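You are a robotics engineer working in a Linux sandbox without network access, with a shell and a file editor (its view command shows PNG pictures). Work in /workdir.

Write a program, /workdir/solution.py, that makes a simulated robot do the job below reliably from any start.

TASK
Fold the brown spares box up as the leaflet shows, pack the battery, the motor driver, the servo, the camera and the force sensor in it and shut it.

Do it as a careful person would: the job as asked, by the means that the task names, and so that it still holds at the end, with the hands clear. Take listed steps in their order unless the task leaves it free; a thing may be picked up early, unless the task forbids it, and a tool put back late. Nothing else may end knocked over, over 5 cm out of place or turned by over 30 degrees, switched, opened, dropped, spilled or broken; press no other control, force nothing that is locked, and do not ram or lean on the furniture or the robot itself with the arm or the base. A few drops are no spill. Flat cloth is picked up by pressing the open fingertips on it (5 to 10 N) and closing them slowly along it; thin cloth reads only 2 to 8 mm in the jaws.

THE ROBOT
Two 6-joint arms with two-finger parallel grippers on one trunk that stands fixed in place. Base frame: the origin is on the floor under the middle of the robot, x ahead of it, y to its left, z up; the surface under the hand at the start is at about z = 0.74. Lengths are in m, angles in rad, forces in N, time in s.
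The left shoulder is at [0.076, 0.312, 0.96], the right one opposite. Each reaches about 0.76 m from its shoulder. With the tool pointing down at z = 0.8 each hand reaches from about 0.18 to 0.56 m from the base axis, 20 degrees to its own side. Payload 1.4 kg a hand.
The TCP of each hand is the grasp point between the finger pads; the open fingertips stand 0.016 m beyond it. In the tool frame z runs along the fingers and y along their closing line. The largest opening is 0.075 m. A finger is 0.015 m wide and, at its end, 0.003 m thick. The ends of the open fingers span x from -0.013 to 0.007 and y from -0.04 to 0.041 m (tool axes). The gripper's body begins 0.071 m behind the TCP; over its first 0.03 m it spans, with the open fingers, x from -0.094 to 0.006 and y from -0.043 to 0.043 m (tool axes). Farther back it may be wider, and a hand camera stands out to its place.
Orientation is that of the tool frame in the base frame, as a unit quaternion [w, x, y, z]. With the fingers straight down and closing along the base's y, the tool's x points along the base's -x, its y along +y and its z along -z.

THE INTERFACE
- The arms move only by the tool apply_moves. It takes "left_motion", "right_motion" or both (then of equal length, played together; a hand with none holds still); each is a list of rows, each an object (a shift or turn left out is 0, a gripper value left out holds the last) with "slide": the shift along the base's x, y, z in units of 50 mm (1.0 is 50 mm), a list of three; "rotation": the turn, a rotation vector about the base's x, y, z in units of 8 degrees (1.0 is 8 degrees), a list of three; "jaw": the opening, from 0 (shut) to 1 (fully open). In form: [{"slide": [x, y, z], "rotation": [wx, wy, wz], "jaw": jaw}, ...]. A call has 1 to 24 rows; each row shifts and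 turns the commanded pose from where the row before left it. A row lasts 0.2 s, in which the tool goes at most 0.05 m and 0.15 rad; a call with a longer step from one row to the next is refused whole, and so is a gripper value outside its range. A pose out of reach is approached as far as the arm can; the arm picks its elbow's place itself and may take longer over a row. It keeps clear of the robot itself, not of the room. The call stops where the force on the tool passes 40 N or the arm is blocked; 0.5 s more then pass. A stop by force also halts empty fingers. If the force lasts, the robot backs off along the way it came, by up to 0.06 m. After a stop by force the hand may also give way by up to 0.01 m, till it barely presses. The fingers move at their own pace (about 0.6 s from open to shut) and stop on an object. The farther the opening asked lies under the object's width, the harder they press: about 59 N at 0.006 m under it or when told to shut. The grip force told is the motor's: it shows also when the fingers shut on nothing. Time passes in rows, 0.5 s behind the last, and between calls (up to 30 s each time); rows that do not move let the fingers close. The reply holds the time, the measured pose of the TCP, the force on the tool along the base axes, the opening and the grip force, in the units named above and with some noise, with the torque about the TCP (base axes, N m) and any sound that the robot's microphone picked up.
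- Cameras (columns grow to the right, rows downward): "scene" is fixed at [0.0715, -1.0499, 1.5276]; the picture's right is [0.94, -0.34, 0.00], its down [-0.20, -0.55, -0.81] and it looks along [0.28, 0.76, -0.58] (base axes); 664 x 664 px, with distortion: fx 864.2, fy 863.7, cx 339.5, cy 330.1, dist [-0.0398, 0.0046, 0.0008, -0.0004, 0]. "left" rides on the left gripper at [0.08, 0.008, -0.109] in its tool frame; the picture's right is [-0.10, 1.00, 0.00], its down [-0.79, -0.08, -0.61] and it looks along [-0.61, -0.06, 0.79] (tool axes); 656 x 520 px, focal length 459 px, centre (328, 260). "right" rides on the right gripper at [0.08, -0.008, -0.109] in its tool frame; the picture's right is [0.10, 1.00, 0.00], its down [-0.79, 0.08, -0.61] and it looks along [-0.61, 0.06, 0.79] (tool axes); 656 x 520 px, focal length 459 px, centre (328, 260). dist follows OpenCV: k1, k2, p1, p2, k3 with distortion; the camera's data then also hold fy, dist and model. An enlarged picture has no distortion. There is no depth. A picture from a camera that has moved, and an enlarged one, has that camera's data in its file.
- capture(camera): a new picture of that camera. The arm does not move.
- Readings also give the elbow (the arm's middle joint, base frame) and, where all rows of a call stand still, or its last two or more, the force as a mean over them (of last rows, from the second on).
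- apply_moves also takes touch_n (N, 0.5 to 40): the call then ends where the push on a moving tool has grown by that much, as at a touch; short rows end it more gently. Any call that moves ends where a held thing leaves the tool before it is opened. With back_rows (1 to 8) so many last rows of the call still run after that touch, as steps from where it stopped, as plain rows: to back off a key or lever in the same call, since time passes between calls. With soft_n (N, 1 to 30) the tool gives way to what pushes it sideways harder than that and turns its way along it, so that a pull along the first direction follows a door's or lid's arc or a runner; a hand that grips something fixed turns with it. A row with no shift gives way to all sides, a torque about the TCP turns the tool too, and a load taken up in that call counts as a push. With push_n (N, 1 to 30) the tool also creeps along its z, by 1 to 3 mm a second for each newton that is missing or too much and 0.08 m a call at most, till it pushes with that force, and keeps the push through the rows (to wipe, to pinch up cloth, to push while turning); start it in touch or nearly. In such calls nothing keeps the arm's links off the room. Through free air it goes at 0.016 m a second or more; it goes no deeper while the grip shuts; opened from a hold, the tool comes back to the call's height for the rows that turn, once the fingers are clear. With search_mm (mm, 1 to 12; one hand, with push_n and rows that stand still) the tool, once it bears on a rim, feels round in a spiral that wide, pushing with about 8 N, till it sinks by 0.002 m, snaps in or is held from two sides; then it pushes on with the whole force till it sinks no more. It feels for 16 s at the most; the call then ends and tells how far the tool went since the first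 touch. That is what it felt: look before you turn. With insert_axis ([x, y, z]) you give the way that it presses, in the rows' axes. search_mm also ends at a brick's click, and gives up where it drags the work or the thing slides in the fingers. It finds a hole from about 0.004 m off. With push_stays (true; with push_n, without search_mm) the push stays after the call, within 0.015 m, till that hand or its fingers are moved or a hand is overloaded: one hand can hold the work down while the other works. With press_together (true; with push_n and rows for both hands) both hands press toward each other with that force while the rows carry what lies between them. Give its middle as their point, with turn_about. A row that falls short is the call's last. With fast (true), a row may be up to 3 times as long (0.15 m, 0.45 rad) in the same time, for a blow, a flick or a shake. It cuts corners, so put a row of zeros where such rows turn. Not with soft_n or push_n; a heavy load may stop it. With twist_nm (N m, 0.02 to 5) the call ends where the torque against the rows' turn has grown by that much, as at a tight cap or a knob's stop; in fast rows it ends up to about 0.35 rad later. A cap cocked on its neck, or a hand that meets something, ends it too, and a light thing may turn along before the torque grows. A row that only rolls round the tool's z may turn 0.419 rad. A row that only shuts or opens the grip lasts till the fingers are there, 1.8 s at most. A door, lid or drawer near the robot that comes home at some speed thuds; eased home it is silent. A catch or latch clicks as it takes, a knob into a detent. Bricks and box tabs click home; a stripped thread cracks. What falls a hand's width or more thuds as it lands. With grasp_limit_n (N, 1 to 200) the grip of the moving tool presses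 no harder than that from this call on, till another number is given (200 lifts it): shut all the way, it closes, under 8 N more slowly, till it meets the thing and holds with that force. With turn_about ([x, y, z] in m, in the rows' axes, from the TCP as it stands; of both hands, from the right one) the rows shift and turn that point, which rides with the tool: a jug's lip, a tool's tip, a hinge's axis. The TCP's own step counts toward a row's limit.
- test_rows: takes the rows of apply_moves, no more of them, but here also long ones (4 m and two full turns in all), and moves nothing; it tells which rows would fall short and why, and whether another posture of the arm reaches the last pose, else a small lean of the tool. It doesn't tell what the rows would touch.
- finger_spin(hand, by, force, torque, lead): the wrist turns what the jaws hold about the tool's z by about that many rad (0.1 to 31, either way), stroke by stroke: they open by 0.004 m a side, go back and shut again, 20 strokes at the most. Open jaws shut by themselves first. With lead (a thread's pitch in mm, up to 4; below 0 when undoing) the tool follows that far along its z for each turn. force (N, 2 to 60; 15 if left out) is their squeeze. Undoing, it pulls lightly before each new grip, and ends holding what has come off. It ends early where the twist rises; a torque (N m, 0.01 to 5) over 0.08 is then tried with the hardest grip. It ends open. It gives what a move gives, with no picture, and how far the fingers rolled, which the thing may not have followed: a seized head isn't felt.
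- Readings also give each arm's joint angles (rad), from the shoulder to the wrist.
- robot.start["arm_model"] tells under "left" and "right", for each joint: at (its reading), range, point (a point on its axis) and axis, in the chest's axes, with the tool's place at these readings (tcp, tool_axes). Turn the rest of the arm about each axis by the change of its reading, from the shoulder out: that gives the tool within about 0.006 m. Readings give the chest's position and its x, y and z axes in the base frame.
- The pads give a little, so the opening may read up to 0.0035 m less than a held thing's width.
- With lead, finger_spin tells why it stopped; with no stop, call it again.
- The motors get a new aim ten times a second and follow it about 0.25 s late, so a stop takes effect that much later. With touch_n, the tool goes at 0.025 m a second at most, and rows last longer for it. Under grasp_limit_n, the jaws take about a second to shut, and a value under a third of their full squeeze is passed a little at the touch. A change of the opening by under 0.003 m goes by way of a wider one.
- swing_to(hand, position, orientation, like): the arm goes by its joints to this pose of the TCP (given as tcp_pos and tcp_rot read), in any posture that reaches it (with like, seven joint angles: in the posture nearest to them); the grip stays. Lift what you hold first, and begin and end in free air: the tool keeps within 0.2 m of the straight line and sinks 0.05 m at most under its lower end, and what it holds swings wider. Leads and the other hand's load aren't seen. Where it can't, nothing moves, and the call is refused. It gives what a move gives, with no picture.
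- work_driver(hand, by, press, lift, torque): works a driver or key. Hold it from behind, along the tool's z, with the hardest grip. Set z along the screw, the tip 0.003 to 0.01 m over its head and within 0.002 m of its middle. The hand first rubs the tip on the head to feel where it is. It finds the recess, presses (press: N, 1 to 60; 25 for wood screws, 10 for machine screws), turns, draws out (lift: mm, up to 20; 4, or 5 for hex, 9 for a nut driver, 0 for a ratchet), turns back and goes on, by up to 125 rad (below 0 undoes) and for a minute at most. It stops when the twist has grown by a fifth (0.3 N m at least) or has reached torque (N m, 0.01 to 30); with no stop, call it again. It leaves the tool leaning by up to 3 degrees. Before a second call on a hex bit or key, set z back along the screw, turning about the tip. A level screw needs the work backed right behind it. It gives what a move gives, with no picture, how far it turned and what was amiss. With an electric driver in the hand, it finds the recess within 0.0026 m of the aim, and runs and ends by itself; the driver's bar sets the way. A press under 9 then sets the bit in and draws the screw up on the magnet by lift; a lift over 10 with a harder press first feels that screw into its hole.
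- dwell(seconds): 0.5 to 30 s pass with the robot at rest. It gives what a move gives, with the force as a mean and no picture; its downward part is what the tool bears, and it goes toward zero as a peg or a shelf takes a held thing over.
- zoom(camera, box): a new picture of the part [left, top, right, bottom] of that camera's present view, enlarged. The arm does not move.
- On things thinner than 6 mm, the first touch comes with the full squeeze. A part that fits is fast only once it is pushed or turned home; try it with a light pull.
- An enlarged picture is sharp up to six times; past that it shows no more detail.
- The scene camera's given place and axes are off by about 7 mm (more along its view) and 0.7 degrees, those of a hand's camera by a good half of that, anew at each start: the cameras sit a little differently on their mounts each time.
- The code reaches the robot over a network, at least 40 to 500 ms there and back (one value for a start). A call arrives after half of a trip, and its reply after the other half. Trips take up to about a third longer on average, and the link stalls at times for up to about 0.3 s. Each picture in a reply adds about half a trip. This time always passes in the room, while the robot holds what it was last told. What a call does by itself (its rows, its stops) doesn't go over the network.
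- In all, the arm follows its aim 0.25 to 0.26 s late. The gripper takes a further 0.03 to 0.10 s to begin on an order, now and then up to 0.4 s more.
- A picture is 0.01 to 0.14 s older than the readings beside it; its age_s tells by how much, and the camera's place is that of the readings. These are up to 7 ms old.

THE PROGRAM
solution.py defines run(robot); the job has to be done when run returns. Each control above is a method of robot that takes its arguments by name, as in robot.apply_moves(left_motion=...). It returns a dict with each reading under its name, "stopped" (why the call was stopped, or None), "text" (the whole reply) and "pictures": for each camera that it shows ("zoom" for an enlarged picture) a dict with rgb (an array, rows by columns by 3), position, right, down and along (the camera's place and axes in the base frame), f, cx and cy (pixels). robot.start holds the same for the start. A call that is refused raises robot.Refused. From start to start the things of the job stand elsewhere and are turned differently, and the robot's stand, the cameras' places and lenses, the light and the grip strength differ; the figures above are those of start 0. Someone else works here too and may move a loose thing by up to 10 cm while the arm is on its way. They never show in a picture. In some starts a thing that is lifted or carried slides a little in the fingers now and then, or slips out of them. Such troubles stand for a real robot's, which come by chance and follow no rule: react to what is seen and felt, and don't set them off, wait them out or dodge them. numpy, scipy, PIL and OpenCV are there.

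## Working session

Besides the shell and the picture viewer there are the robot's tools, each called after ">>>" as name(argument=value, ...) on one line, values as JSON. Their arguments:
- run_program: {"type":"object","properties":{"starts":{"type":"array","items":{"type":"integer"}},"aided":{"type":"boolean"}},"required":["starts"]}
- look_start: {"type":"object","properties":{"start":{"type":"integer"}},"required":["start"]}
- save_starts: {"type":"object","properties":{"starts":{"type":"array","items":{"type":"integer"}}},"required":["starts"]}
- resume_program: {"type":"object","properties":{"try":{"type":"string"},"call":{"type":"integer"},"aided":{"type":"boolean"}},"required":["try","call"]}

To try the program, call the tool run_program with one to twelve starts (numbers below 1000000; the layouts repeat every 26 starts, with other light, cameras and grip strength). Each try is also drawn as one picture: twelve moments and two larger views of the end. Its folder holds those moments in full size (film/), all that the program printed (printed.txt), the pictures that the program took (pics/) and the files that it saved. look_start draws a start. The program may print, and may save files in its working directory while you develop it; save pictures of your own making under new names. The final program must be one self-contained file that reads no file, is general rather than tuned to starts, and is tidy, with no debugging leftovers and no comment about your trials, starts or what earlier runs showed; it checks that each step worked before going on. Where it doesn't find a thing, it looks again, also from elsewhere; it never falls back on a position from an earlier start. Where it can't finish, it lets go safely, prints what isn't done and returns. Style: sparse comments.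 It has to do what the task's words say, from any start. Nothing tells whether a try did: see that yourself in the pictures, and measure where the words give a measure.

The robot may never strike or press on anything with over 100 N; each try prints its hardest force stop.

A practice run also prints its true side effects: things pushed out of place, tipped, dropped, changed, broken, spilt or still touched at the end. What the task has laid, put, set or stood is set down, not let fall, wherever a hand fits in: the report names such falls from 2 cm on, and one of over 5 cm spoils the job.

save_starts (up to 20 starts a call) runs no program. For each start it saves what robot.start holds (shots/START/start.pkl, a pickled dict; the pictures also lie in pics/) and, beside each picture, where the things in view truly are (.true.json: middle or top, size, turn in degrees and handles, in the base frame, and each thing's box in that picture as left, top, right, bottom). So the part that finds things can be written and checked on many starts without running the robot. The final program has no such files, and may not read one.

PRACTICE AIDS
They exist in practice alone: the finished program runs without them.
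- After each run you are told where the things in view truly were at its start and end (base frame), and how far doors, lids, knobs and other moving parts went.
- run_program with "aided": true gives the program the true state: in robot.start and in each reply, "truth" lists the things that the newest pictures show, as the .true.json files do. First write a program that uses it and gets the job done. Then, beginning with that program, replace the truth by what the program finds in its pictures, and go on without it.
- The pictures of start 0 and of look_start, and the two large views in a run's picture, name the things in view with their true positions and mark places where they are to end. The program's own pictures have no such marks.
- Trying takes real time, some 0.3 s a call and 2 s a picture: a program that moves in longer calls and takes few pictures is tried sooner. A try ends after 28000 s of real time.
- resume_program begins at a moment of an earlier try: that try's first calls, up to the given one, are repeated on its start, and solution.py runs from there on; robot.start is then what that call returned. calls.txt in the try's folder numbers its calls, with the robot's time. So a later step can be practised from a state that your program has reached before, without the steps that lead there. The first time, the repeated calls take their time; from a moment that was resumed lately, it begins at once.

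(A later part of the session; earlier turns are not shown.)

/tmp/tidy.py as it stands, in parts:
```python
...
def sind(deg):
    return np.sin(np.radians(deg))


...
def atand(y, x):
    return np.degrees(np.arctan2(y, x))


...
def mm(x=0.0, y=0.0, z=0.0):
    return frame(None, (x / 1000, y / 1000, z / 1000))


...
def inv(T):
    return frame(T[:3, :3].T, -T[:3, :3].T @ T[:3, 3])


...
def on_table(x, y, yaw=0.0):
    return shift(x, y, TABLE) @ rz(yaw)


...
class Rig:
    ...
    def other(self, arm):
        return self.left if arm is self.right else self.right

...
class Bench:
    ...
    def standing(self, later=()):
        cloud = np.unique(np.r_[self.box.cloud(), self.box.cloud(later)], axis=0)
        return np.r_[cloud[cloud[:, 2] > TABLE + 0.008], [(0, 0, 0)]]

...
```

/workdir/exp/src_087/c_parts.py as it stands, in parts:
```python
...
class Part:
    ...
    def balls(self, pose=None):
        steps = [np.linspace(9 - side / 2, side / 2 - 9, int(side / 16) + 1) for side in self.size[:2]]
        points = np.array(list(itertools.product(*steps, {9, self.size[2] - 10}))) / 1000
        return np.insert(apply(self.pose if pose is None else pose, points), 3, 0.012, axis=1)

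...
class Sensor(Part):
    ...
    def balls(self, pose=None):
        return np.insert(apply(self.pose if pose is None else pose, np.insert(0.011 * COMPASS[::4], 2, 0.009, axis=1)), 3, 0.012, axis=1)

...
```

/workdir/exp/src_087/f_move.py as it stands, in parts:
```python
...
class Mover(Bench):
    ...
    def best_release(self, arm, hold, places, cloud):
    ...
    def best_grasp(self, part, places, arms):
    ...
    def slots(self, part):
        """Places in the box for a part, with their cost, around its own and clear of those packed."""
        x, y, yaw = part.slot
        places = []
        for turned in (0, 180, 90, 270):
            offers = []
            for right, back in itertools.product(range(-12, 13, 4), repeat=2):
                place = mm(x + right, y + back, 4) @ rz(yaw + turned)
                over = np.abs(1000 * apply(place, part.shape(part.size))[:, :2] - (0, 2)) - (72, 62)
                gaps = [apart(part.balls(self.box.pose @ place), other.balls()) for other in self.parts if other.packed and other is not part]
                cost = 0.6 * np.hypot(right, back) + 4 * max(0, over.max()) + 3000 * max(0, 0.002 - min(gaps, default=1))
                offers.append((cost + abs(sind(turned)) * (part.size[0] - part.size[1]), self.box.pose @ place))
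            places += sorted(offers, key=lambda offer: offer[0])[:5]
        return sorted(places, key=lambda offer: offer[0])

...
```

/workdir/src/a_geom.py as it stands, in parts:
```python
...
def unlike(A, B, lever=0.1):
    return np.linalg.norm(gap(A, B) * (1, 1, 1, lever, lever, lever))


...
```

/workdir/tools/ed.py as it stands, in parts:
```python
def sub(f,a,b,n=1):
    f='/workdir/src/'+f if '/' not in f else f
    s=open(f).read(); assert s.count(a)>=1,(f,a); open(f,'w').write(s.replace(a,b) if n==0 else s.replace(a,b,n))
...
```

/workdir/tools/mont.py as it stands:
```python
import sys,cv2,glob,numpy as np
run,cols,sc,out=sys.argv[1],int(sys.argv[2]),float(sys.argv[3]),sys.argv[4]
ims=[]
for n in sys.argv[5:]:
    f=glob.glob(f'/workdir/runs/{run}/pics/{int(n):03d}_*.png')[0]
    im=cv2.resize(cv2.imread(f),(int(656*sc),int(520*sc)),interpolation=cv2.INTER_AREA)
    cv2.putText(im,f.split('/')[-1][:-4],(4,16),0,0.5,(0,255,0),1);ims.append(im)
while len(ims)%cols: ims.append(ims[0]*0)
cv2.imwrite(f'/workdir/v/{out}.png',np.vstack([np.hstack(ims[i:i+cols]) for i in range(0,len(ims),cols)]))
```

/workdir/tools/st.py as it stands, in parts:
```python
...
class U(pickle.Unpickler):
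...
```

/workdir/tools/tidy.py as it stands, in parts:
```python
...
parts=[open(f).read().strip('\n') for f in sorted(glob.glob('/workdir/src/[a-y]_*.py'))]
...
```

```bash
cd /workdir && cp solution.py exp/solution_088.py && cp -r src exp/src_088 && for s in 105 109; do n=$(ls runs/088_start$s/pics | grep png | cut -d_ -f1 | tail -9 | tr '\n' ' '); echo $n; ./py tools/mont.py 088_start$s 3 0.75 m$s $(for k in $n; do echo $((10#$k)); done); done; tail -60 runs/088_start105/calls.txt | tr '\n' ';'; sed -n '/^# The parts/,/def grips/p' solution.py | head -70; grep -n "wing" src/c_box.py
```

```text
478 480 485 489 492 495 510 529 531
522 526 528 534 538 541 556 575 577
418 1017.5 s capture;419 1021.0 s apply_moves;420 1022.0 s apply_moves;421 1022.9 s apply_moves;422 1027.6 s apply_moves;423 1032.7 s apply_moves;424 1033.0 s capture;425 1037.7 s apply_moves;426 1037.9 s capture;427 1044.3 s apply_moves;428 1047.6 s apply_moves;429 1052.5 s apply_moves;430 1052.7 s capture;431 1056.3 s apply_moves;432 1058.6 s apply_moves;433 1059.7 s apply_moves;434 1059.9 s capture;435 1065.5 s apply_moves;436 1069.9 s apply_moves;437 1070.2 s capture;438 1073.8 s apply_moves;439 1077.8 s apply_moves;440 1078.0 s capture;441 1082.0 s apply_moves;442 1083.2 s apply_moves;443 1085.3 s apply_moves;444 1087.5 s apply_moves;445 1089.4 s apply_moves;446 1091.5 s apply_moves;447 1093.0 s apply_moves;448 1094.4 s apply_moves;449 1095.7 s apply_moves;450 1097.2 s apply_moves;451 1099.5 s apply_moves;452 1101.3 s apply_moves;453 1103.9 s apply_moves;454 1104.1 s capture;455 1106.7 s apply_moves;456 1108.2 s apply_moves;457 1109.8 s apply_moves;458 1111.3 s apply_moves;459 1112.8 s apply_moves;460 1114.4 s apply_moves;461 1118.0 s apply_moves;462 1120.5 s apply_moves;463 1122.1 s apply_moves;464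 1123.6 s apply_moves;465 1125.7 s apply_moves;466 1127.7 s apply_moves;467 1129.9 s apply_moves;468 1131.5 s apply_moves;469 1132.8 s apply_moves;470 1134.1 s apply_moves;471 1136.1 s apply_moves;472 1138.0 s apply_moves;473 1138.2 s capture;474 1141.0 s apply_moves;475 1141.3 s capture;476 1144.6 s apply_moves;477 1147.8 s apply_moves;# The parts. Sizes and their places in the box are in mm.

COMPASS = np.c_[cosd(np.arange(0, 360, 10)), sind(np.arange(0, 360, 10))]


def prism(outline, height):
    return np.array([(x, y, z) for x, y in outline for z in (0, height)]) / 1000


def oblong(length, width):
    return [(x * (length - a) / 2, y * (width - b) / 2) for x in (-1, 1) for y in (-1, 1) for a, b in ((0, 3), (3, 0))]


class Part:
    """A loose part. It is found by its colour and placed by fitting its shape to the patch's outline."""

    flat, slot, solid, grounded, yaws = None, None, 0.7, 0.4, range(0, 360, 2)

    def __init__(self, name):
        self.name, self.size, self.pose = name, self.flat, None
        self.lying, self.packed, self.leeway = False, False, 0

    def shape(self, size):
        return prism(oblong(*size[:2]), size[2])

    def sizes(self):
        length, width, height = self.flat
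        return (length, width, height), (length, height, width)

    def marked(self, view, patch, pose):
        return True

    def grips(self):
35:            ("wing", "lid", (87.3, 230), 90 - 90 * s,
219:    def search_pose(self, view, spread, swing):
232:        for yaw in np.arange(-int(swing / 1.5), int(swing / 1.5) + 1) * 1.5:
235:            score *= 1 - 0.1 * dot(moves, moves) / spread ** 2 - 0.1 * (yaw / swing) ** 2
256:    def fit(self, view, spread=0.02, swing=6, camera=(0.002, 0.4), reaches=(12, 8, 5, 4, 3, 3)):
259:            self.search_pose(view, spread, swing)
261:        sigma = np.r_[[camera[0]] * 3, np.radians([camera[1]] * 3), spread, spread, np.radians(np.r_[swing, doubts])]
284:    def track(self, view, spread, swing, least):
287:        for reach, turning, doubting in ((spread, swing, False), (max(spread, 0.05), max(swing, 12), False), (0.03, 8, True)):
359:def fit_blank(view, pose, spread=0.06, swing=12, reaches=(25, 25, 15, 10, 6, 4, 3, 3)):
363:    box.fit(view, spread, swing, (0.015, 4), reaches)
```

View /workdir/v/m105.png

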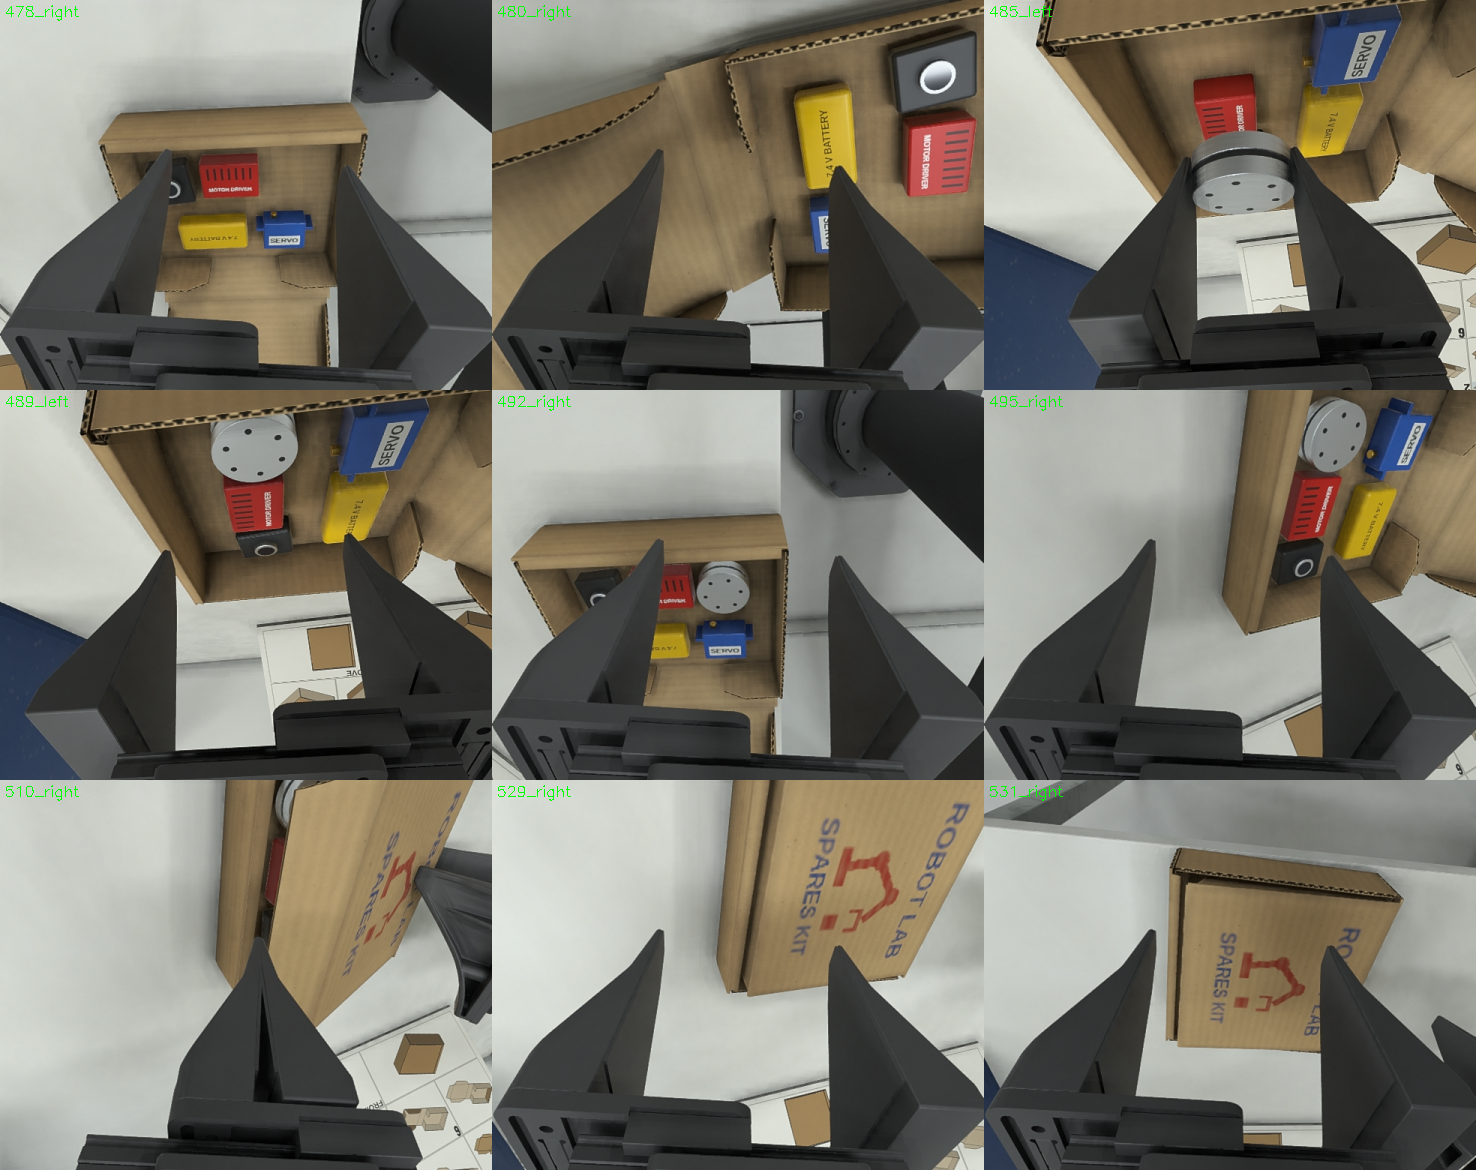

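View /workdir/v/m109.png

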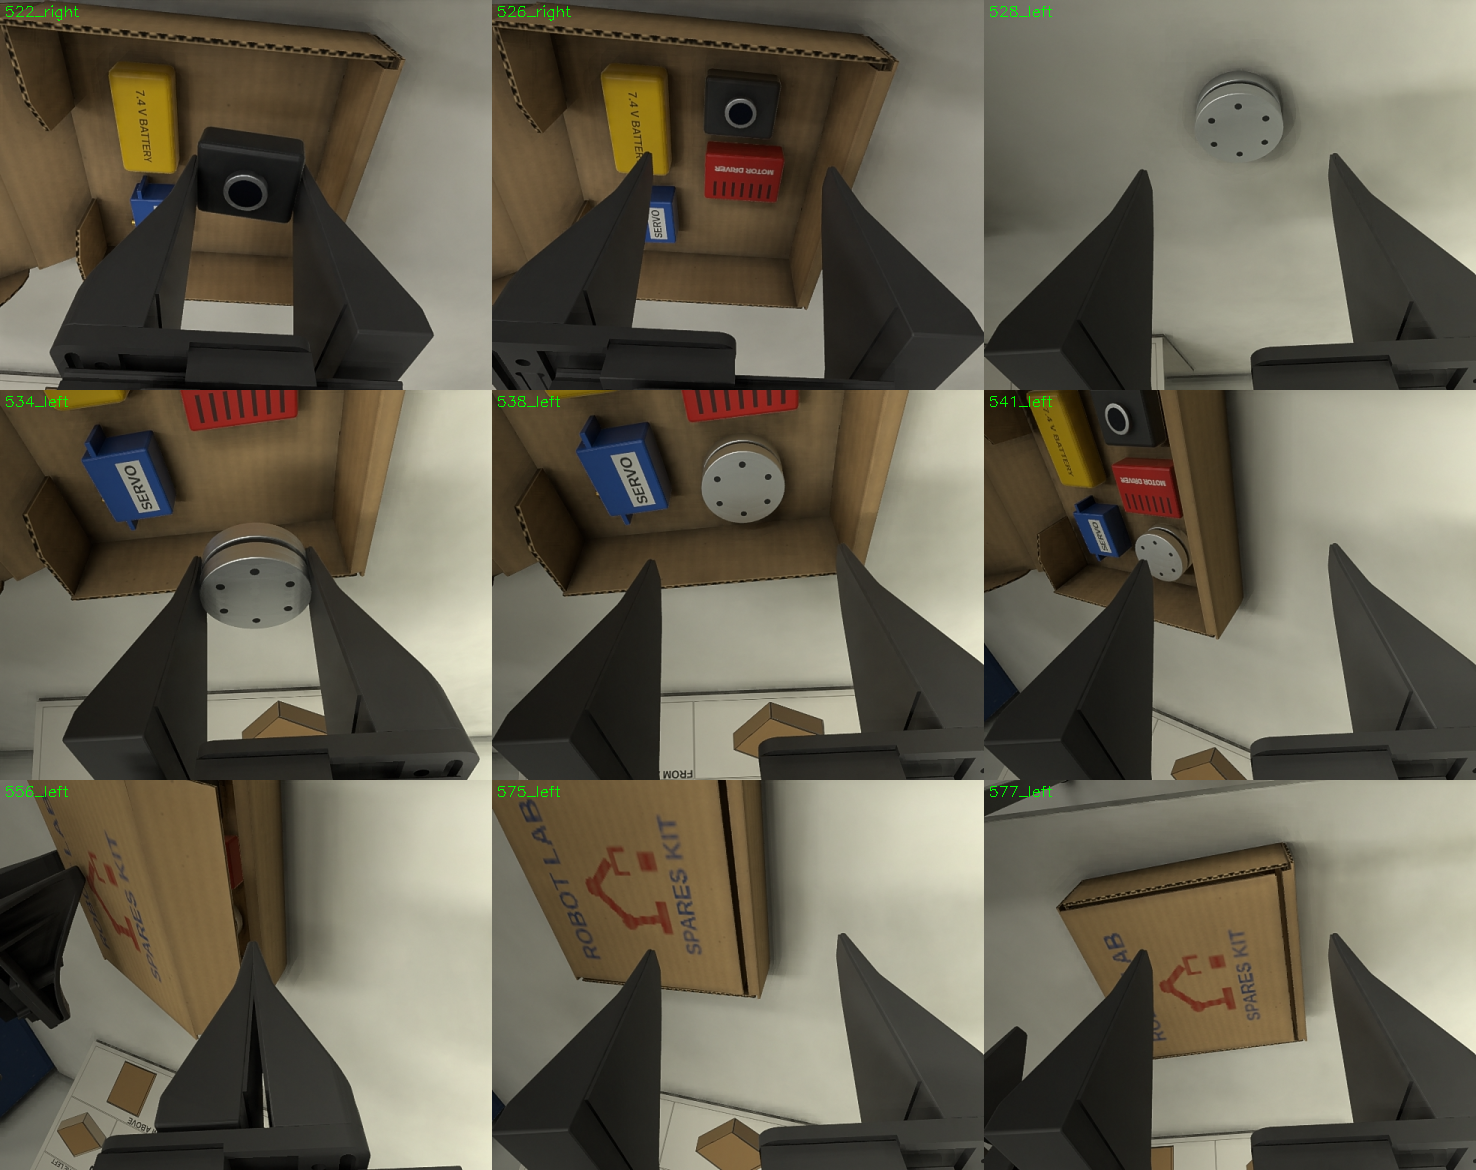

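```bash
cd /workdir && grep -n "slot" src/*.py | cut -c1-220; sed -n '/    def grips/,$p' src/c_parts.py | grep -v '^\s*$' | sed -n 1,135p; sed -n 28,42p src/c_box.py; head -40 tools/st.py
```

```text
src/c_box.py:51:    for number, outline in [*enumerate(panel.outline for panel in PANELS.values()), *((255, slot) for slot in SLOTS)]:
src/c_box.py:67:    for number, outline in [*enumerate(panel.outline for panel in PANELS.values()), *((0, slot) for slot in SLOTS)]:
src/c_parts.py:17:    flat, slot, solid, grounded, yaws = None, None, 0.7, 0.4, range(0, 360, 2)
src/c_parts.py:87:    flat, slot = (65, 33, 15), (35, 36, 0)
src/c_parts.py:94:    flat, slot = (50, 36, 15.5), (2, -28, 90)
src/c_parts.py:101:    flat, slot, solid = (41, 34, 18.5), (-40, 35, 0), 0.5
src/c_parts.py:117:    flat, slot = (42, 36, 13.5), (50, -27, 90)
src/c_parts.py:127:    flat, slot, grounded, yaws = (44, 44, 19), (-48, -26, 0), 10, [0]
src/f_move.py:157:    def slots(self, part):
src/f_move.py:159:        x, y, yaw = part.slot
src/f_move.py:186:            arm = self.move(part, self.slots(part), in_box=True)
    def grips(self):
        """Cost, turn of the jaws against the part, and width between them."""
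        length, width, _ = self.size
        across = [(0, 0, width), (3 if length < 55 else 45, 90, length)]
        return [(cost + 1.3 * abs(skew), turned + half + skew, span / cosd(skew) + 16 * sind(abs(skew)))
                for cost, turned, span in across for half in (0, 180) for skew in (0, -10, 10, -20, 20) if span < 55 or not skew]
    def balls(self, pose=None):
        steps = [np.linspace(9 - side / 2, side / 2 - 9, int(side / 16) + 1) for side in self.size[:2]]
        points = np.array(list(itertools.product(*steps, {9, self.size[2] - 10}))) / 1000
        return np.insert(apply(self.pose if pose is None else pose, points), 3, 0.012, axis=1)
    def fit(self, view, border, size):
        """Misfit (mm) and pose for a patch's border. Where the patch is cut off, the part may reach farther."""
        farthest = border[np.argmax(border @ COMPASS.T, axis=0)]
        extent, clear = dot(farthest, COMPASS) + 1.5, view.shows(farthest + 3 * COMPASS)
        place = view.on_plane(farthest.mean(0), TABLE + size[2] / 2000) - (0, 0, size[2] / 2000)
        turned = np.array([apply(rz(yaw), self.shape(size)) for yaw in self.yaws])
        for grounded in (10, self.grounded):
            miss = extent - (view.project(turned + place) @ COMPASS.T).max(1)
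            slope = COMPASS @ (view.project(place + 0.001 * np.eye(3)[:2]) - view.project(place)).T
            sight = view.pose[:3, 3] - place
            effect = np.c_[slope, (extent - COMPASS @ view.project(place)) / sight[2] / 1000, np.ones(len(slope))]
            change = miss[:, clear] @ np.linalg.pinv(np.r_[effect[clear], [(0, 0, grounded, 0), (0, 0, 0, 3)]])[:, :-2].T
            rest = miss - change @ effect.T
            misfit = np.sqrt(np.mean(np.where(clear, rest, np.maximum(rest, 0)) ** 2, axis=1) + change[:, 2:] ** 2 @ (0.02, 0.12))
            best = np.argmin(misfit)
            place = place + change[best, :3] @ [(1, 0, 0), (0, 1, 0), sight / sight[2]] / 1000
        place = view.on_plane(view.project(place), np.clip(place[2], TABLE - 0.002, TABLE + 0.004))
        return misfit[best] / np.linalg.norm(slope, axis=1).max() + 3 * (1 - clear.mean()), shift(*place) @ rz(self.yaws[best])
    def sought(self, view):
        """The best match in the view, as (misfit, pose, size as it lies)."""
        matches = [(np.inf, None, None)]
        for mask in self.masks(view):
            for contour in cv2.findContours(grow(grow(mask & view.free, 1), -1).astype(np.uint8), cv2.RETR_LIST, cv2.CHAIN_APPROX_SIMPLE)[0]:
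                hull = cv2.convexHull(contour)
                border = hull[:, 0] + 0.5
                if -cv2.contourArea(contour, oriented=True) < max(250, self.solid * cv2.contourArea(hull)):
                    continue
                ground = view.on_plane(border, TABLE + 0.01)
                x, y, _ = ground.mean(0)
                if not (0.025 < np.ptp(ground, axis=0).max() < 0.12 and 0.15 < x < 0.85 and abs(y) < 0.7):
                    continue
                patch = grow(cv2.fillConvexPoly(np.zeros(mask.shape, np.uint8), hull, 1), -3)
                for odd, size in enumerate(self.sizes()):
                    misfit, pose = self.fit(view, border, size)
                    moved = 1 if self.pose is None else np.linalg.norm(gap(self.pose, pose)[:2])
                    plain = not (patch.any() and self.marked(view, patch, pose))
                    matches.append((misfit + 0.6 * odd + plain * min(0.2 + 6 * moved, 3), pose, size))
        return min(matches, key=lambda match: match[0])
class Battery(Part):
    flat, slot = (65, 33, 15), (35, 36, 0)
    def masks(self, view):
        return [(view.tint > 0.7) & (view.hue > 0.69) & (view.hue < 0.95)]
class Driver(Part):
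    flat, slot = (50, 36, 15.5), (2, -28, 90)
    def masks(self, view):
        return [(view.tint > 0.65) & (view.hue < 0.27)]
class Servo(Part):
    flat, slot, solid = (41, 34, 18.5), (-40, 35, 0), 0.5
    def shape(self, size):
        return prism(oblong(*size[:2]) + [(-27, 10), (27, 10)] * (size == self.flat), size[2])
    def grips(self):
        return [(cost + 25, turned, span + 14) if abs(sind(turned)) > 0.7 else (cost, turned, span + 4) for cost, turned, span in super().grips()]
    def masks(self, view):
        return [view.tint < -0.5]
    def marked(self, view, patch, pose):
        return 0.03 < np.mean((view.tint[patch] > -0.3) & (view.level[patch] > 85)) < 0.4
class Camera(Part):
    flat, slot = (42, 36, 13.5), (50, -27, 90)
    def masks(self, view):
        return [grow(grow((view.level < limit) & (np.abs(view.tint) < 0.4), -2), 2) for limit in (30, 38, 47, 58, 70, 84)]
    def marked(self, view, patch, pose):
        return 0.02 < np.mean(view.level[patch] > 2 * np.median(view.level[patch])) < 0.25
class Sensor(Part):
    flat, slot, grounded, yaws = (44, 44, 19), (-48, -26, 0), 10, [0]
    def shape(self, size):
        return prism(22 * COMPASS[::2], 19)
    def sizes(self):
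        return [self.flat]
    def grips(self):
        return [(0, turned, 44) for turned in range(0, 360, 15)]
    def balls(self, pose=None):
        return np.insert(apply(self.pose if pose is None else pose, np.insert(0.011 * COMPASS[::4], 2, 0.009, axis=1)), 3, 0.012, axis=1)
    def masks(self, view):
        return [(blur(view.tint, 1.5) < limit) & (view.tint > -0.3) & (view.level > 45) for limit in (-0.04, -0.02, 0.2)]
    def marked(self, view, patch, pose):
        """Looks for the circle of six holes, and centres the pose on it."""
        depth = cv2.morphologyEx(np.log(view.level), cv2.MORPH_BLACKHAT, np.ones((13, 13), np.uint8))
        spots = np.argwhere(patch & (depth > 0.1) & (depth == cv2.dilate(depth, np.ones((7, 7), np.uint8))))
        spots = view.on_plane(spots[:, ::-1] + 0.5, TABLE + 0.019)[:, :2]
        for a, b in itertools.combinations(spots, 2):
            if abs(np.linalg.norm(a - b) - 0.03) < 0.003:
                due = (a + b) / 2 + COMPASS[::6] @ [(a - b) / 2, (a - b)[::-1] * (-0.5, 0.5)]
                if np.sum(np.linalg.norm(due[:, None] - spots, axis=2).min(1) < 0.0022) >= 5:
                    pose[:2, 3] = (a + b) / 2
                    return True
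        return False
KINDS = {"battery": Battery, "motor driver": Driver, "servo": Servo, "camera": Camera, "force sensor": Sensor}
    for side, s in (("right", 1), ("left", -1)):
        for name, parent, (x, y), facing, outline in (
            ("side", "base", (91.5, 0), 90 - 90 * s, [(91.5, -83.3), (139.5, -83.3), (139.5, 83.3), (91.5, 83.3)]),
            ("front ear", f"{side} side", (116, -83.3), -90,
             [(95, -83.3), (95, -143.3), (128, -143.3), (137.6, -123.7), (137.6, -83.3)]),
            ("back ear", f"{side} side", (116, 83.3), 90,
             [(95, 83.3), (137.6, 83.3), (137.6, 119), (128, 138.5), (95, 138.5)]),
            ("wing", "lid", (87.3, 230), 90 - 90 * s,
             [(87.3, 141), (95, 142.3), (102, 147.5), (110, 157), (118, 168), (127, 185), (127, 275.5), (87.3, 291)]),
        ):
            panels.append(Panel(f"{side} {name}", parent, (s * x, y), facing, np.array(outline) * (s, 1)))
    return {panel.name: panel for panel in panels}


PANELS = cut_blank()
from dev import *
import io,dev
class U(pickle.Unpickler):
    def persistent_load(s,k): return None if k=='robot' else getattr(dev,k)
def state(run,n):
    S=pickle.load(open(f'/workdir/runs/{run}/states.pkl','rb'));k=max(c for c in S if c<=n)
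    return U(io.BytesIO(S[k])).load()
```

```bash
cd /workdir && python3 - <<'E'
import sys
sys.path.insert(0,'tools')
from ed import *
sub('c_parts.py','flat, slot, solid, grounded, yaws = None, None,','flat, slots, solid, grounded, yaws = None, None,')
sub('c_parts.py','flat, slot = (65, 33, 15), (35, 36, 0)','flat, slots = (65, 33, 15), [(35, 36, 0)]')
sub('c_parts.py','flat, slot = (50, 36, 15.5), (2, -28, 90)','flat, slots = (50, 36, 15.5), [(2, -28, 90), (-38, 35, 0)]')
sub('c_parts.py','flat, slot, solid = (41, 34, 18.5), (-40, 35, 0), 0.5','flat, slots, solid = (41, 34, 18.5), [(-40, 35, 0), (2, -28, 90)], 0.5')
sub('c_parts.py','flat, slot = (42, 36, 13.5), (50, -27, 90)','flat, slots = (42, 36, 13.5), [(50, -27, 90)]')
sub('c_parts.py','flat, slot, grounded, yaws = (44, 44, 19), (-48, -26, 0), 10, [0]','flat, slots, grounded, yaws = (44, 44, 19), [(-48, -26, 0)], 10, [0]')
sub('f_move.py','''        """Places in the box for a part, with their cost, around its own and clear of those packed."""
        x, y, yaw = part.slot
        places = []
        for turned in (0, 180, 90, 270):
            offers = []
''','''        """Places in the box for a part, with their cost, around its own and clear of those packed."""
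        packed, places = [other for other in self.parts if other.packed and other is not part], []
        free = [slot for slot in part.slots if all(unlike(self.box.pose @ mm(*slot[:2]), other.pose, 0) > 0.028 for other in packed)]
        for (rank, (x, y, yaw)), turned in itertools.product(enumerate(free or part.slots), (0, 180, 90, 270)):
            # A part that lies lengthwise in the middle of a row crowds its neighbours under the lid's wings.
            offers, askew = [], abs(sind(turned)) * (part.size[0] - part.size[1] + 24 * (abs(x) < 10))
''')
sub('f_move.py','other.balls()) for other in self.parts if other.packed and other is not part]','other.balls()) for other in packed]')
sub('f_move.py','offers.append((cost + abs(sind(turned)) * (part.size[0] - part.size[1]), self.box.pose @ place))','offers.append((cost + askew + 14 * rank, self.box.pose @ place))')
E
grep -n -A4 "def unlike" src/*.py; ./mk main >/dev/null 2>&1; ls runs | grep ^085; cat tools/dev.py | head -20
cat > tools/swap.py <<'E'
import sys,time
from st import *
run=sys.argv[1]
S=pickle.load(open(f'/workdir/runs/{run}/states.pkl','rb'))
for k in sorted(S)[len(S)//2:]:
    j=U(io.BytesIO(S[k])).load()
    if j.parts[0].packed: break
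cases={'1':[(0.658,0.487,-159),(0.411,-0.229,-115),(0.488,-0.173,-130),(0.635,0.397,0)],'6':[(0.703,0.38,8),(0.3,-0.25,46),(0.313,-0.33,-97),(0.356,0.42,0)],
 '14':[(0.683,0.3,123),(0.43,-0.289,95),(0.329,-0.28,164),(0.512,0.429,0)]}
for name in sys.argv[2:]:
    j=U(io.BytesIO(S[k])).load()
    j.mishaps=[]
    for p,c in zip(j.parts[1:],cases[name]): p.pose,p.lying,p.size=on_table(*c),True,p.flat
    for p in j.parts[1:]:
        t=time.time()
        places=j.slots(p)
        arm,hold=j.best_grasp(p,places,j.arms)
        if arm is None: sys.stdout.write(f'{name} {p.name} none\n'); continue
        p.lying=False
        cost,pose,place=j.best_release(arm,hold,places,j.standing())
        T=inv(j.box.pose)@place
        sys.stdout.write(f'{run} {name} {p.name} arm {arm.side} turned {hold.turned} pitch {hold.pitch} cost {cost:.0f} at {np.round(T[:2,3]*1000)} yaw {atand(T[1,0],T[0,0]):.0f} {time.time()-t:.1f}s\n')
        p.pose,p.lying,p.packed=place,True,True
E
set -- $(ls runs | grep ^085 | grep -v 61 | head -2); (timeout 100 ./py tools/swap.py $1 1 14 > /tmp/a.txt 2>&1 &  timeout 100 ./py tools/swap.py $2 6 > /tmp/b.txt 2>&1; wait); tail -12 /tmp/a.txt; tail /tmp/b.txt; python3 tools/tidy.py
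```

```text
src/a_geom.py:102:def unlike(A, B, lever=0.1):
src/a_geom.py-103-    return np.linalg.norm(gap(A, B) * (1, 1, 1, lever, lever, lever))
src/a_geom.py-104-
src/a_geom.py-105-
src/a_geom.py-106-def nudged(T, step):
085_start46
085_start61
085_start67
085_start68
085_start69
085_start70
085_start71
085_start72
085_start73
085_start74
085_start75
085_start76
import sys; sys.path.insert(0,'/workdir/tools')
from util import *
exec(''.join(open(f).read() for f in sorted(glob.glob('/workdir/src/[a-z]_*.py'))))
exec(open('/workdir/exp/main.py').read())
def overlay(box,view,scale=1.0):
    im=cv2.resize(np.clip(view.rgb*np.where(view.free,1.15,0.7)[...,None],0,255).astype(np.uint8)[:,:,::-1],None,fx=scale,fy=scale).copy()
    o,p,uv,n,band,backed=box.edges(view)
    if len(o):
        c=box.contrast(view,uv,n,band,backed,2).max(1)
        for q,k,b in zip(uv,c,backed): cv2.circle(im,tuple(((q*scale-.5)*8).astype(int)),10,((0,255,0) if not b else (255,200,0)) if k>0.13 else (0,0,255),-1,cv2.LINE_AA,3)
    return im
def grid(ims,cols,f='/workdir/v/a.png'):
    ims=list(ims)
    while len(ims)%cols: ims.append(ims[0]*0)
    cv2.imwrite(f,np.vstack([np.hstack(ims[i:i+cols]) for i in range(0,len(ims),cols)]))
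def tname(n): return n[17:].replace('lid wing','wing').replace('lid flap','flap')
def shot(s):
    st=pickle.load(open(f'/workdir/shots/{s}/start.pkl','rb'));T={}
    for f in glob.glob(f'/workdir/shots/{s}/pics/*.true.json'):
        for t in json.load(open(f))['things']: T[t['name']]=t
085_start46 1 motor driver arm 1 turned 180 pitch -37 cost 13 at [  2. -32.] yaw 90 0.2s
085_start46 1 servo arm -1 turned 180 pitch 0 cost 0 at [-40.  35.] yaw 180 0.1s
085_start46 1 camera arm -1 turned 180 pitch -12 cost 11 at [ 50. -27.] yaw 180 0.4s
085_start46 1 force sensor arm 1 turned 0 pitch -30 cost 0 at [-48. -26.] yaw -0 0.2s
085_start46 14 motor driver arm 1 turned 270 pitch -44 cost 12 at [  2. -24.] yaw 90 0.3s
085_start46 14 servo arm -1 turned 0 pitch 22 cost 11 at [-40.  35.] yaw -0 0.2s
085_start46 14 camera arm -1 turned 270 pitch -12 cost 3 at [ 46. -27.] yaw 90 0.4s
085_start46 14 force sensor arm 1 turned 0 pitch 0 cost 0 at [-48. -26.] yaw -0 0.1s
085_start67 6 motor driver arm 1 turned 0 pitch -44 cost 22 at [  2. -28.] yaw -90 0.5s
085_start67 6 servo arm -1 turned 0 pitch 0 cost 0 at [-40.  35.] yaw 0 0.1s
085_start67 6 camera arm -1 turned 90 pitch -12 cost 3 at [ 46. -27.] yaw -90 0.6s
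085_start67 6 force sensor arm 1 turned 0 pitch 0 cost 1 at [-48. -26.] yaw 0 0.1s
```

```bash
cd /workdir && sed -i "s/^for name in sys.argv\[2:\]:/for yaw in range(0,180,20):\n    cases[f'y{yaw}']=[(0.68,0.45,yaw),(0.42,-0.27,yaw*2.3)]+cases['1'][2:3]\nfor name in [c for c in cases if c[0]=='y']:/; s/    for p in j.parts\[1:\]:/    for p in j.parts[1:3]:/" tools/swap.py && (timeout 100 ./py tools/swap.py 085_start46 > /tmp/a.txt 2>&1 &  timeout 100 ./py tools/swap.py 085_start67 > /tmp/b.txt 2>&1; wait); cut -c12- /tmp/a.txt /tmp/b.txt; ./py /tmp/lint.py | head -8; diff exp/solution_088.py solution.py
```

```text
 y0 motor driver arm 1 turned 0 pitch -44 cost 22 at [  2. -28.] yaw -90 0.5s
 y0 servo arm -1 turned 0 pitch 0 cost 0 at [-40.  35.] yaw -0 0.1s
 y20 motor driver arm 1 turned 0 pitch -44 cost 22 at [  2. -28.] yaw -90 0.5s
 y20 servo arm -1 turned 0 pitch 0 cost 0 at [-40.  35.] yaw -0 0.1s
 y40 motor driver arm 1 turned 0 pitch -44 cost 22 at [  2. -28.] yaw -90 0.5s
 y40 servo arm -1 turned 180 pitch -22 cost 2 at [-40.  31.] yaw 180 0.2s
 y60 motor driver arm 1 turned 270 pitch -44 cost 5 at [  2. -24.] yaw 90 0.8s
 y60 servo arm -1 turned 180 pitch -22 cost 2 at [-40.  31.] yaw 180 0.1s
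 y80 motor driver arm 1 turned 270 pitch -44 cost 12 at [  2. -24.] yaw 90 0.3s
 y80 servo arm -1 turned 180 pitch 0 cost 0 at [-40.  35.] yaw 180 0.1s
 y100 motor driver arm 1 turned 270 pitch -37 cost 5 at [  2. -24.] yaw 90 0.2s
 y100 servo arm -1 turned 180 pitch 12 cost 0 at [-40.  35.] yaw 180 0.1s
 y120 motor driver arm 1 turned 270 pitch -44 cost 12 at [  2. -24.] yaw 90 0.3s
 y120 servo arm -1 turned 0 pitch -22 cost 2 at [-40.  31.] yaw -0 0.2s
 y140 motor driver arm 1 turned 270 pitch -37 cost 5 at [  2. -24.] yaw 90 0.6s
 y140 servo arm -1 turned 0 pitch -22 cost 2 at [-40.  31.] yaw -0 0.1s
 y160 motor driver arm 1 turned 180 pitch -37 cost 10 at [  2. -32.] yaw 90 0.5s
 y160 servo arm -1 turned 0 pitch 0 cost 0 at [-40.  35.] yaw -0 0.1s
 y0 motor driver arm 1 turned 0 pitch -37 cost 14 at [  2. -32.] yaw -90 0.5s
 y0 servo arm -1 turned 0 pitch 0 cost 0 at [-40.  35.] yaw 0 0.1s
 y20 motor driver arm 1 turned 0 pitch -37 cost 14 at [  2. -32.] yaw -90 0.4s
 y20 servo arm -1 turned 0 pitch 0 cost 0 at [-40.  35.] yaw 0 0.1s
 y40 motor driver arm 1 turned 0 pitch -44 cost 22 at [  2. -28.] yaw -90 0.6s
 y40 servo arm -1 turned 0 pitch 0 cost 0 at [-40.  35.] yaw 0 0.1s
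 y60 motor driver arm 1 turned 0 pitch -37 cost 9 at [  2. -32.] yaw -90 0.9s
 y60 servo arm -1 turned 180 pitch 0 cost 0 at [-40.  35.] yaw 180 0.1s
 y80 motor driver arm 1 turned 270 pitch -37 cost 6 at [  2. -24.] yaw 90 0.6s
 y80 servo arm -1 turned 180 pitch 0 cost 0 at [-40.  35.] yaw 180 0.1s
 y100 motor driver arm 1 turned 270 pitch -37 cost 5 at [  2. -24.] yaw 90 0.3s
 y100 servo arm -1 turned 180 pitch 0 cost 0 at [-40.  35.] yaw 180 0.1s
 y120 motor driver arm 1 turned 270 pitch -37 cost 5 at [  2. -24.] yaw 90 0.3s
 y120 servo arm -1 turned 180 pitch 0 cost 0 at [-40.  35.] yaw 180 0.1s
 y140 motor driver arm 1 turned 270 pitch -44 cost 13 at [  2. -24.] yaw 90 0.6s
 y140 servo arm -1 turned 0 pitch 0 cost 0 at [-40.  35.] yaw 0 0.1s
 y160 motor driver arm 1 turned 180 pitch -37 cost 9 at [  2. -32.] yaw 90 1.0s
 y160 servo arm -1 turned 0 pitch 0 cost 0 at [-40.  35.] yaw 0 0.1s
unused def run
unused local marked pose
unused local marked view
unused local marked patch
unused local marked pose
unused local marked pose
unused local shape size
--- comments
609c609
<     flat, slot, solid, grounded, yaws = None, None, 0.7, 0.4, range(0, 360, 2)
---
>     flat, slots, solid, grounded, yaws = None, None, 0.7, 0.4, range(0, 360, 2)
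679c679
<     flat, slot = (65, 33, 15), (35, 36, 0)
---
>     flat, slots = (65, 33, 15), [(35, 36, 0)]
686c686
<     flat, slot = (50, 36, 15.5), (2, -28, 90)
---
>     flat, slots = (50, 36, 15.5), [(2, -28, 90), (-38, 35, 0)]
693c693
<     flat, slot, solid = (41, 34, 18.5), (-40, 35, 0), 0.5
---
>     flat, slots, solid = (41, 34, 18.5), [(-40, 35, 0), (2, -28, 90)], 0.5
709c709
<     flat, slot = (42, 36, 13.5), (50, -27, 90)
---
>     flat, slots = (42, 36, 13.5), [(50, -27, 90)]
719c719
<     flat, slot, grounded, yaws = (44, 44, 19), (-48, -26, 0), 10, [0]
---
>     flat, slots, grounded, yaws = (44, 44, 19), [(-48, -26, 0)], 10, [0]
1491,1494c1491,1495
<         x, y, yaw = part.slot
<         places = []
<         for turned in (0, 180, 90, 270):
<             offers = []
---
>         packed, places = [other for other in self.parts if other.packed and other is not part], []
>         free = [slot for slot in part.slots if all(unlike(self.box.pose @ mm(*slot[:2]), other.pose, 0) > 0.028 for other in packed)]
>         for (rank, (x, y, yaw)), turned in itertools.product(enumerate(free or part.slots), (0, 180, 90, 270)):
>             # A part that lies lengthwise in the middle of a row crowds its neighbours under the lid's wings.
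>             offers, askew = [], abs(sind(turned)) * (part.size[0] - part.size[1] + 24 * (abs(x) < 10))
1498c1499
<                 gaps = [apart(part.balls(self.box.pose @ place), other.balls()) for other in self.parts if other.packed and other is not part]
---
>                 gaps = [apart(part.balls(self.box.pose @ place), other.balls()) for other in packed]
1500c1501
<                 offers.append((cost + abs(sind(turned)) * (part.size[0] - part.size[1]), self.box.pose @ place))
---
>                 offers.append((cost + askew + 14 * rank, self.box.pose @ place))
```

```bash
cd /workdir && cp exp/src_088/*.py src/ && python3 - <<'E'
import sys
sys.path.insert(0,'tools')
from ed import *
sub('f_move.py','''        places = []
        for turned in (0, 180, 90, 270):
''','''        # A part that lies lengthwise in the middle of a row crowds its neighbours under the lid's wings.
        places, askew = [], part.size[0] - part.size[1] + 12 * (abs(x) < 10)
        for turned in (0, 180, 90, 270):
''')
sub('f_move.py','cost + abs(sind(turned)) * (part.size[0] - part.size[1]),','cost + abs(sind(turned)) * askew,')
E
timeout 100 ./py tools/swap.py 085_start46 2>&1 | grep -v servo | cut -c12-; python3 tools/tidy.py; diff exp/solution_088.py solution.py
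```

```text
 y0 motor driver arm 1 turned 0 pitch -44 cost 22 at [  2. -28.] yaw -90 0.4s
 y20 motor driver arm 1 turned 0 pitch -44 cost 22 at [  2. -28.] yaw -90 0.4s
 y40 motor driver arm 1 turned 0 pitch -44 cost 22 at [  2. -28.] yaw -90 0.4s
 y60 motor driver arm 1 turned 270 pitch -44 cost 5 at [  2. -24.] yaw 90 0.7s
 y80 motor driver arm 1 turned 270 pitch -44 cost 12 at [  2. -24.] yaw 90 0.2s
 y100 motor driver arm 1 turned 270 pitch -37 cost 5 at [  2. -24.] yaw 90 0.2s
 y120 motor driver arm 1 turned 270 pitch -44 cost 12 at [  2. -24.] yaw 90 0.3s
 y140 motor driver arm 1 turned 270 pitch -37 cost 5 at [  2. -24.] yaw 90 0.5s
 y160 motor driver arm 1 turned 180 pitch -37 cost 10 at [  2. -32.] yaw 90 0.4s
1492c1492,1493
<         places = []
---
>         # A part that lies lengthwise in the middle of a row crowds its neighbours under the lid's wings.
>         places, askew = [], part.size[0] - part.size[1] + 12 * (abs(x) < 10)
1500c1501
<                 offers.append((cost + abs(sind(turned)) * (part.size[0] - part.size[1]), self.box.pose @ place))
---
>                 offers.append((cost + abs(sind(turned)) * askew, self.box.pose @ place))
```

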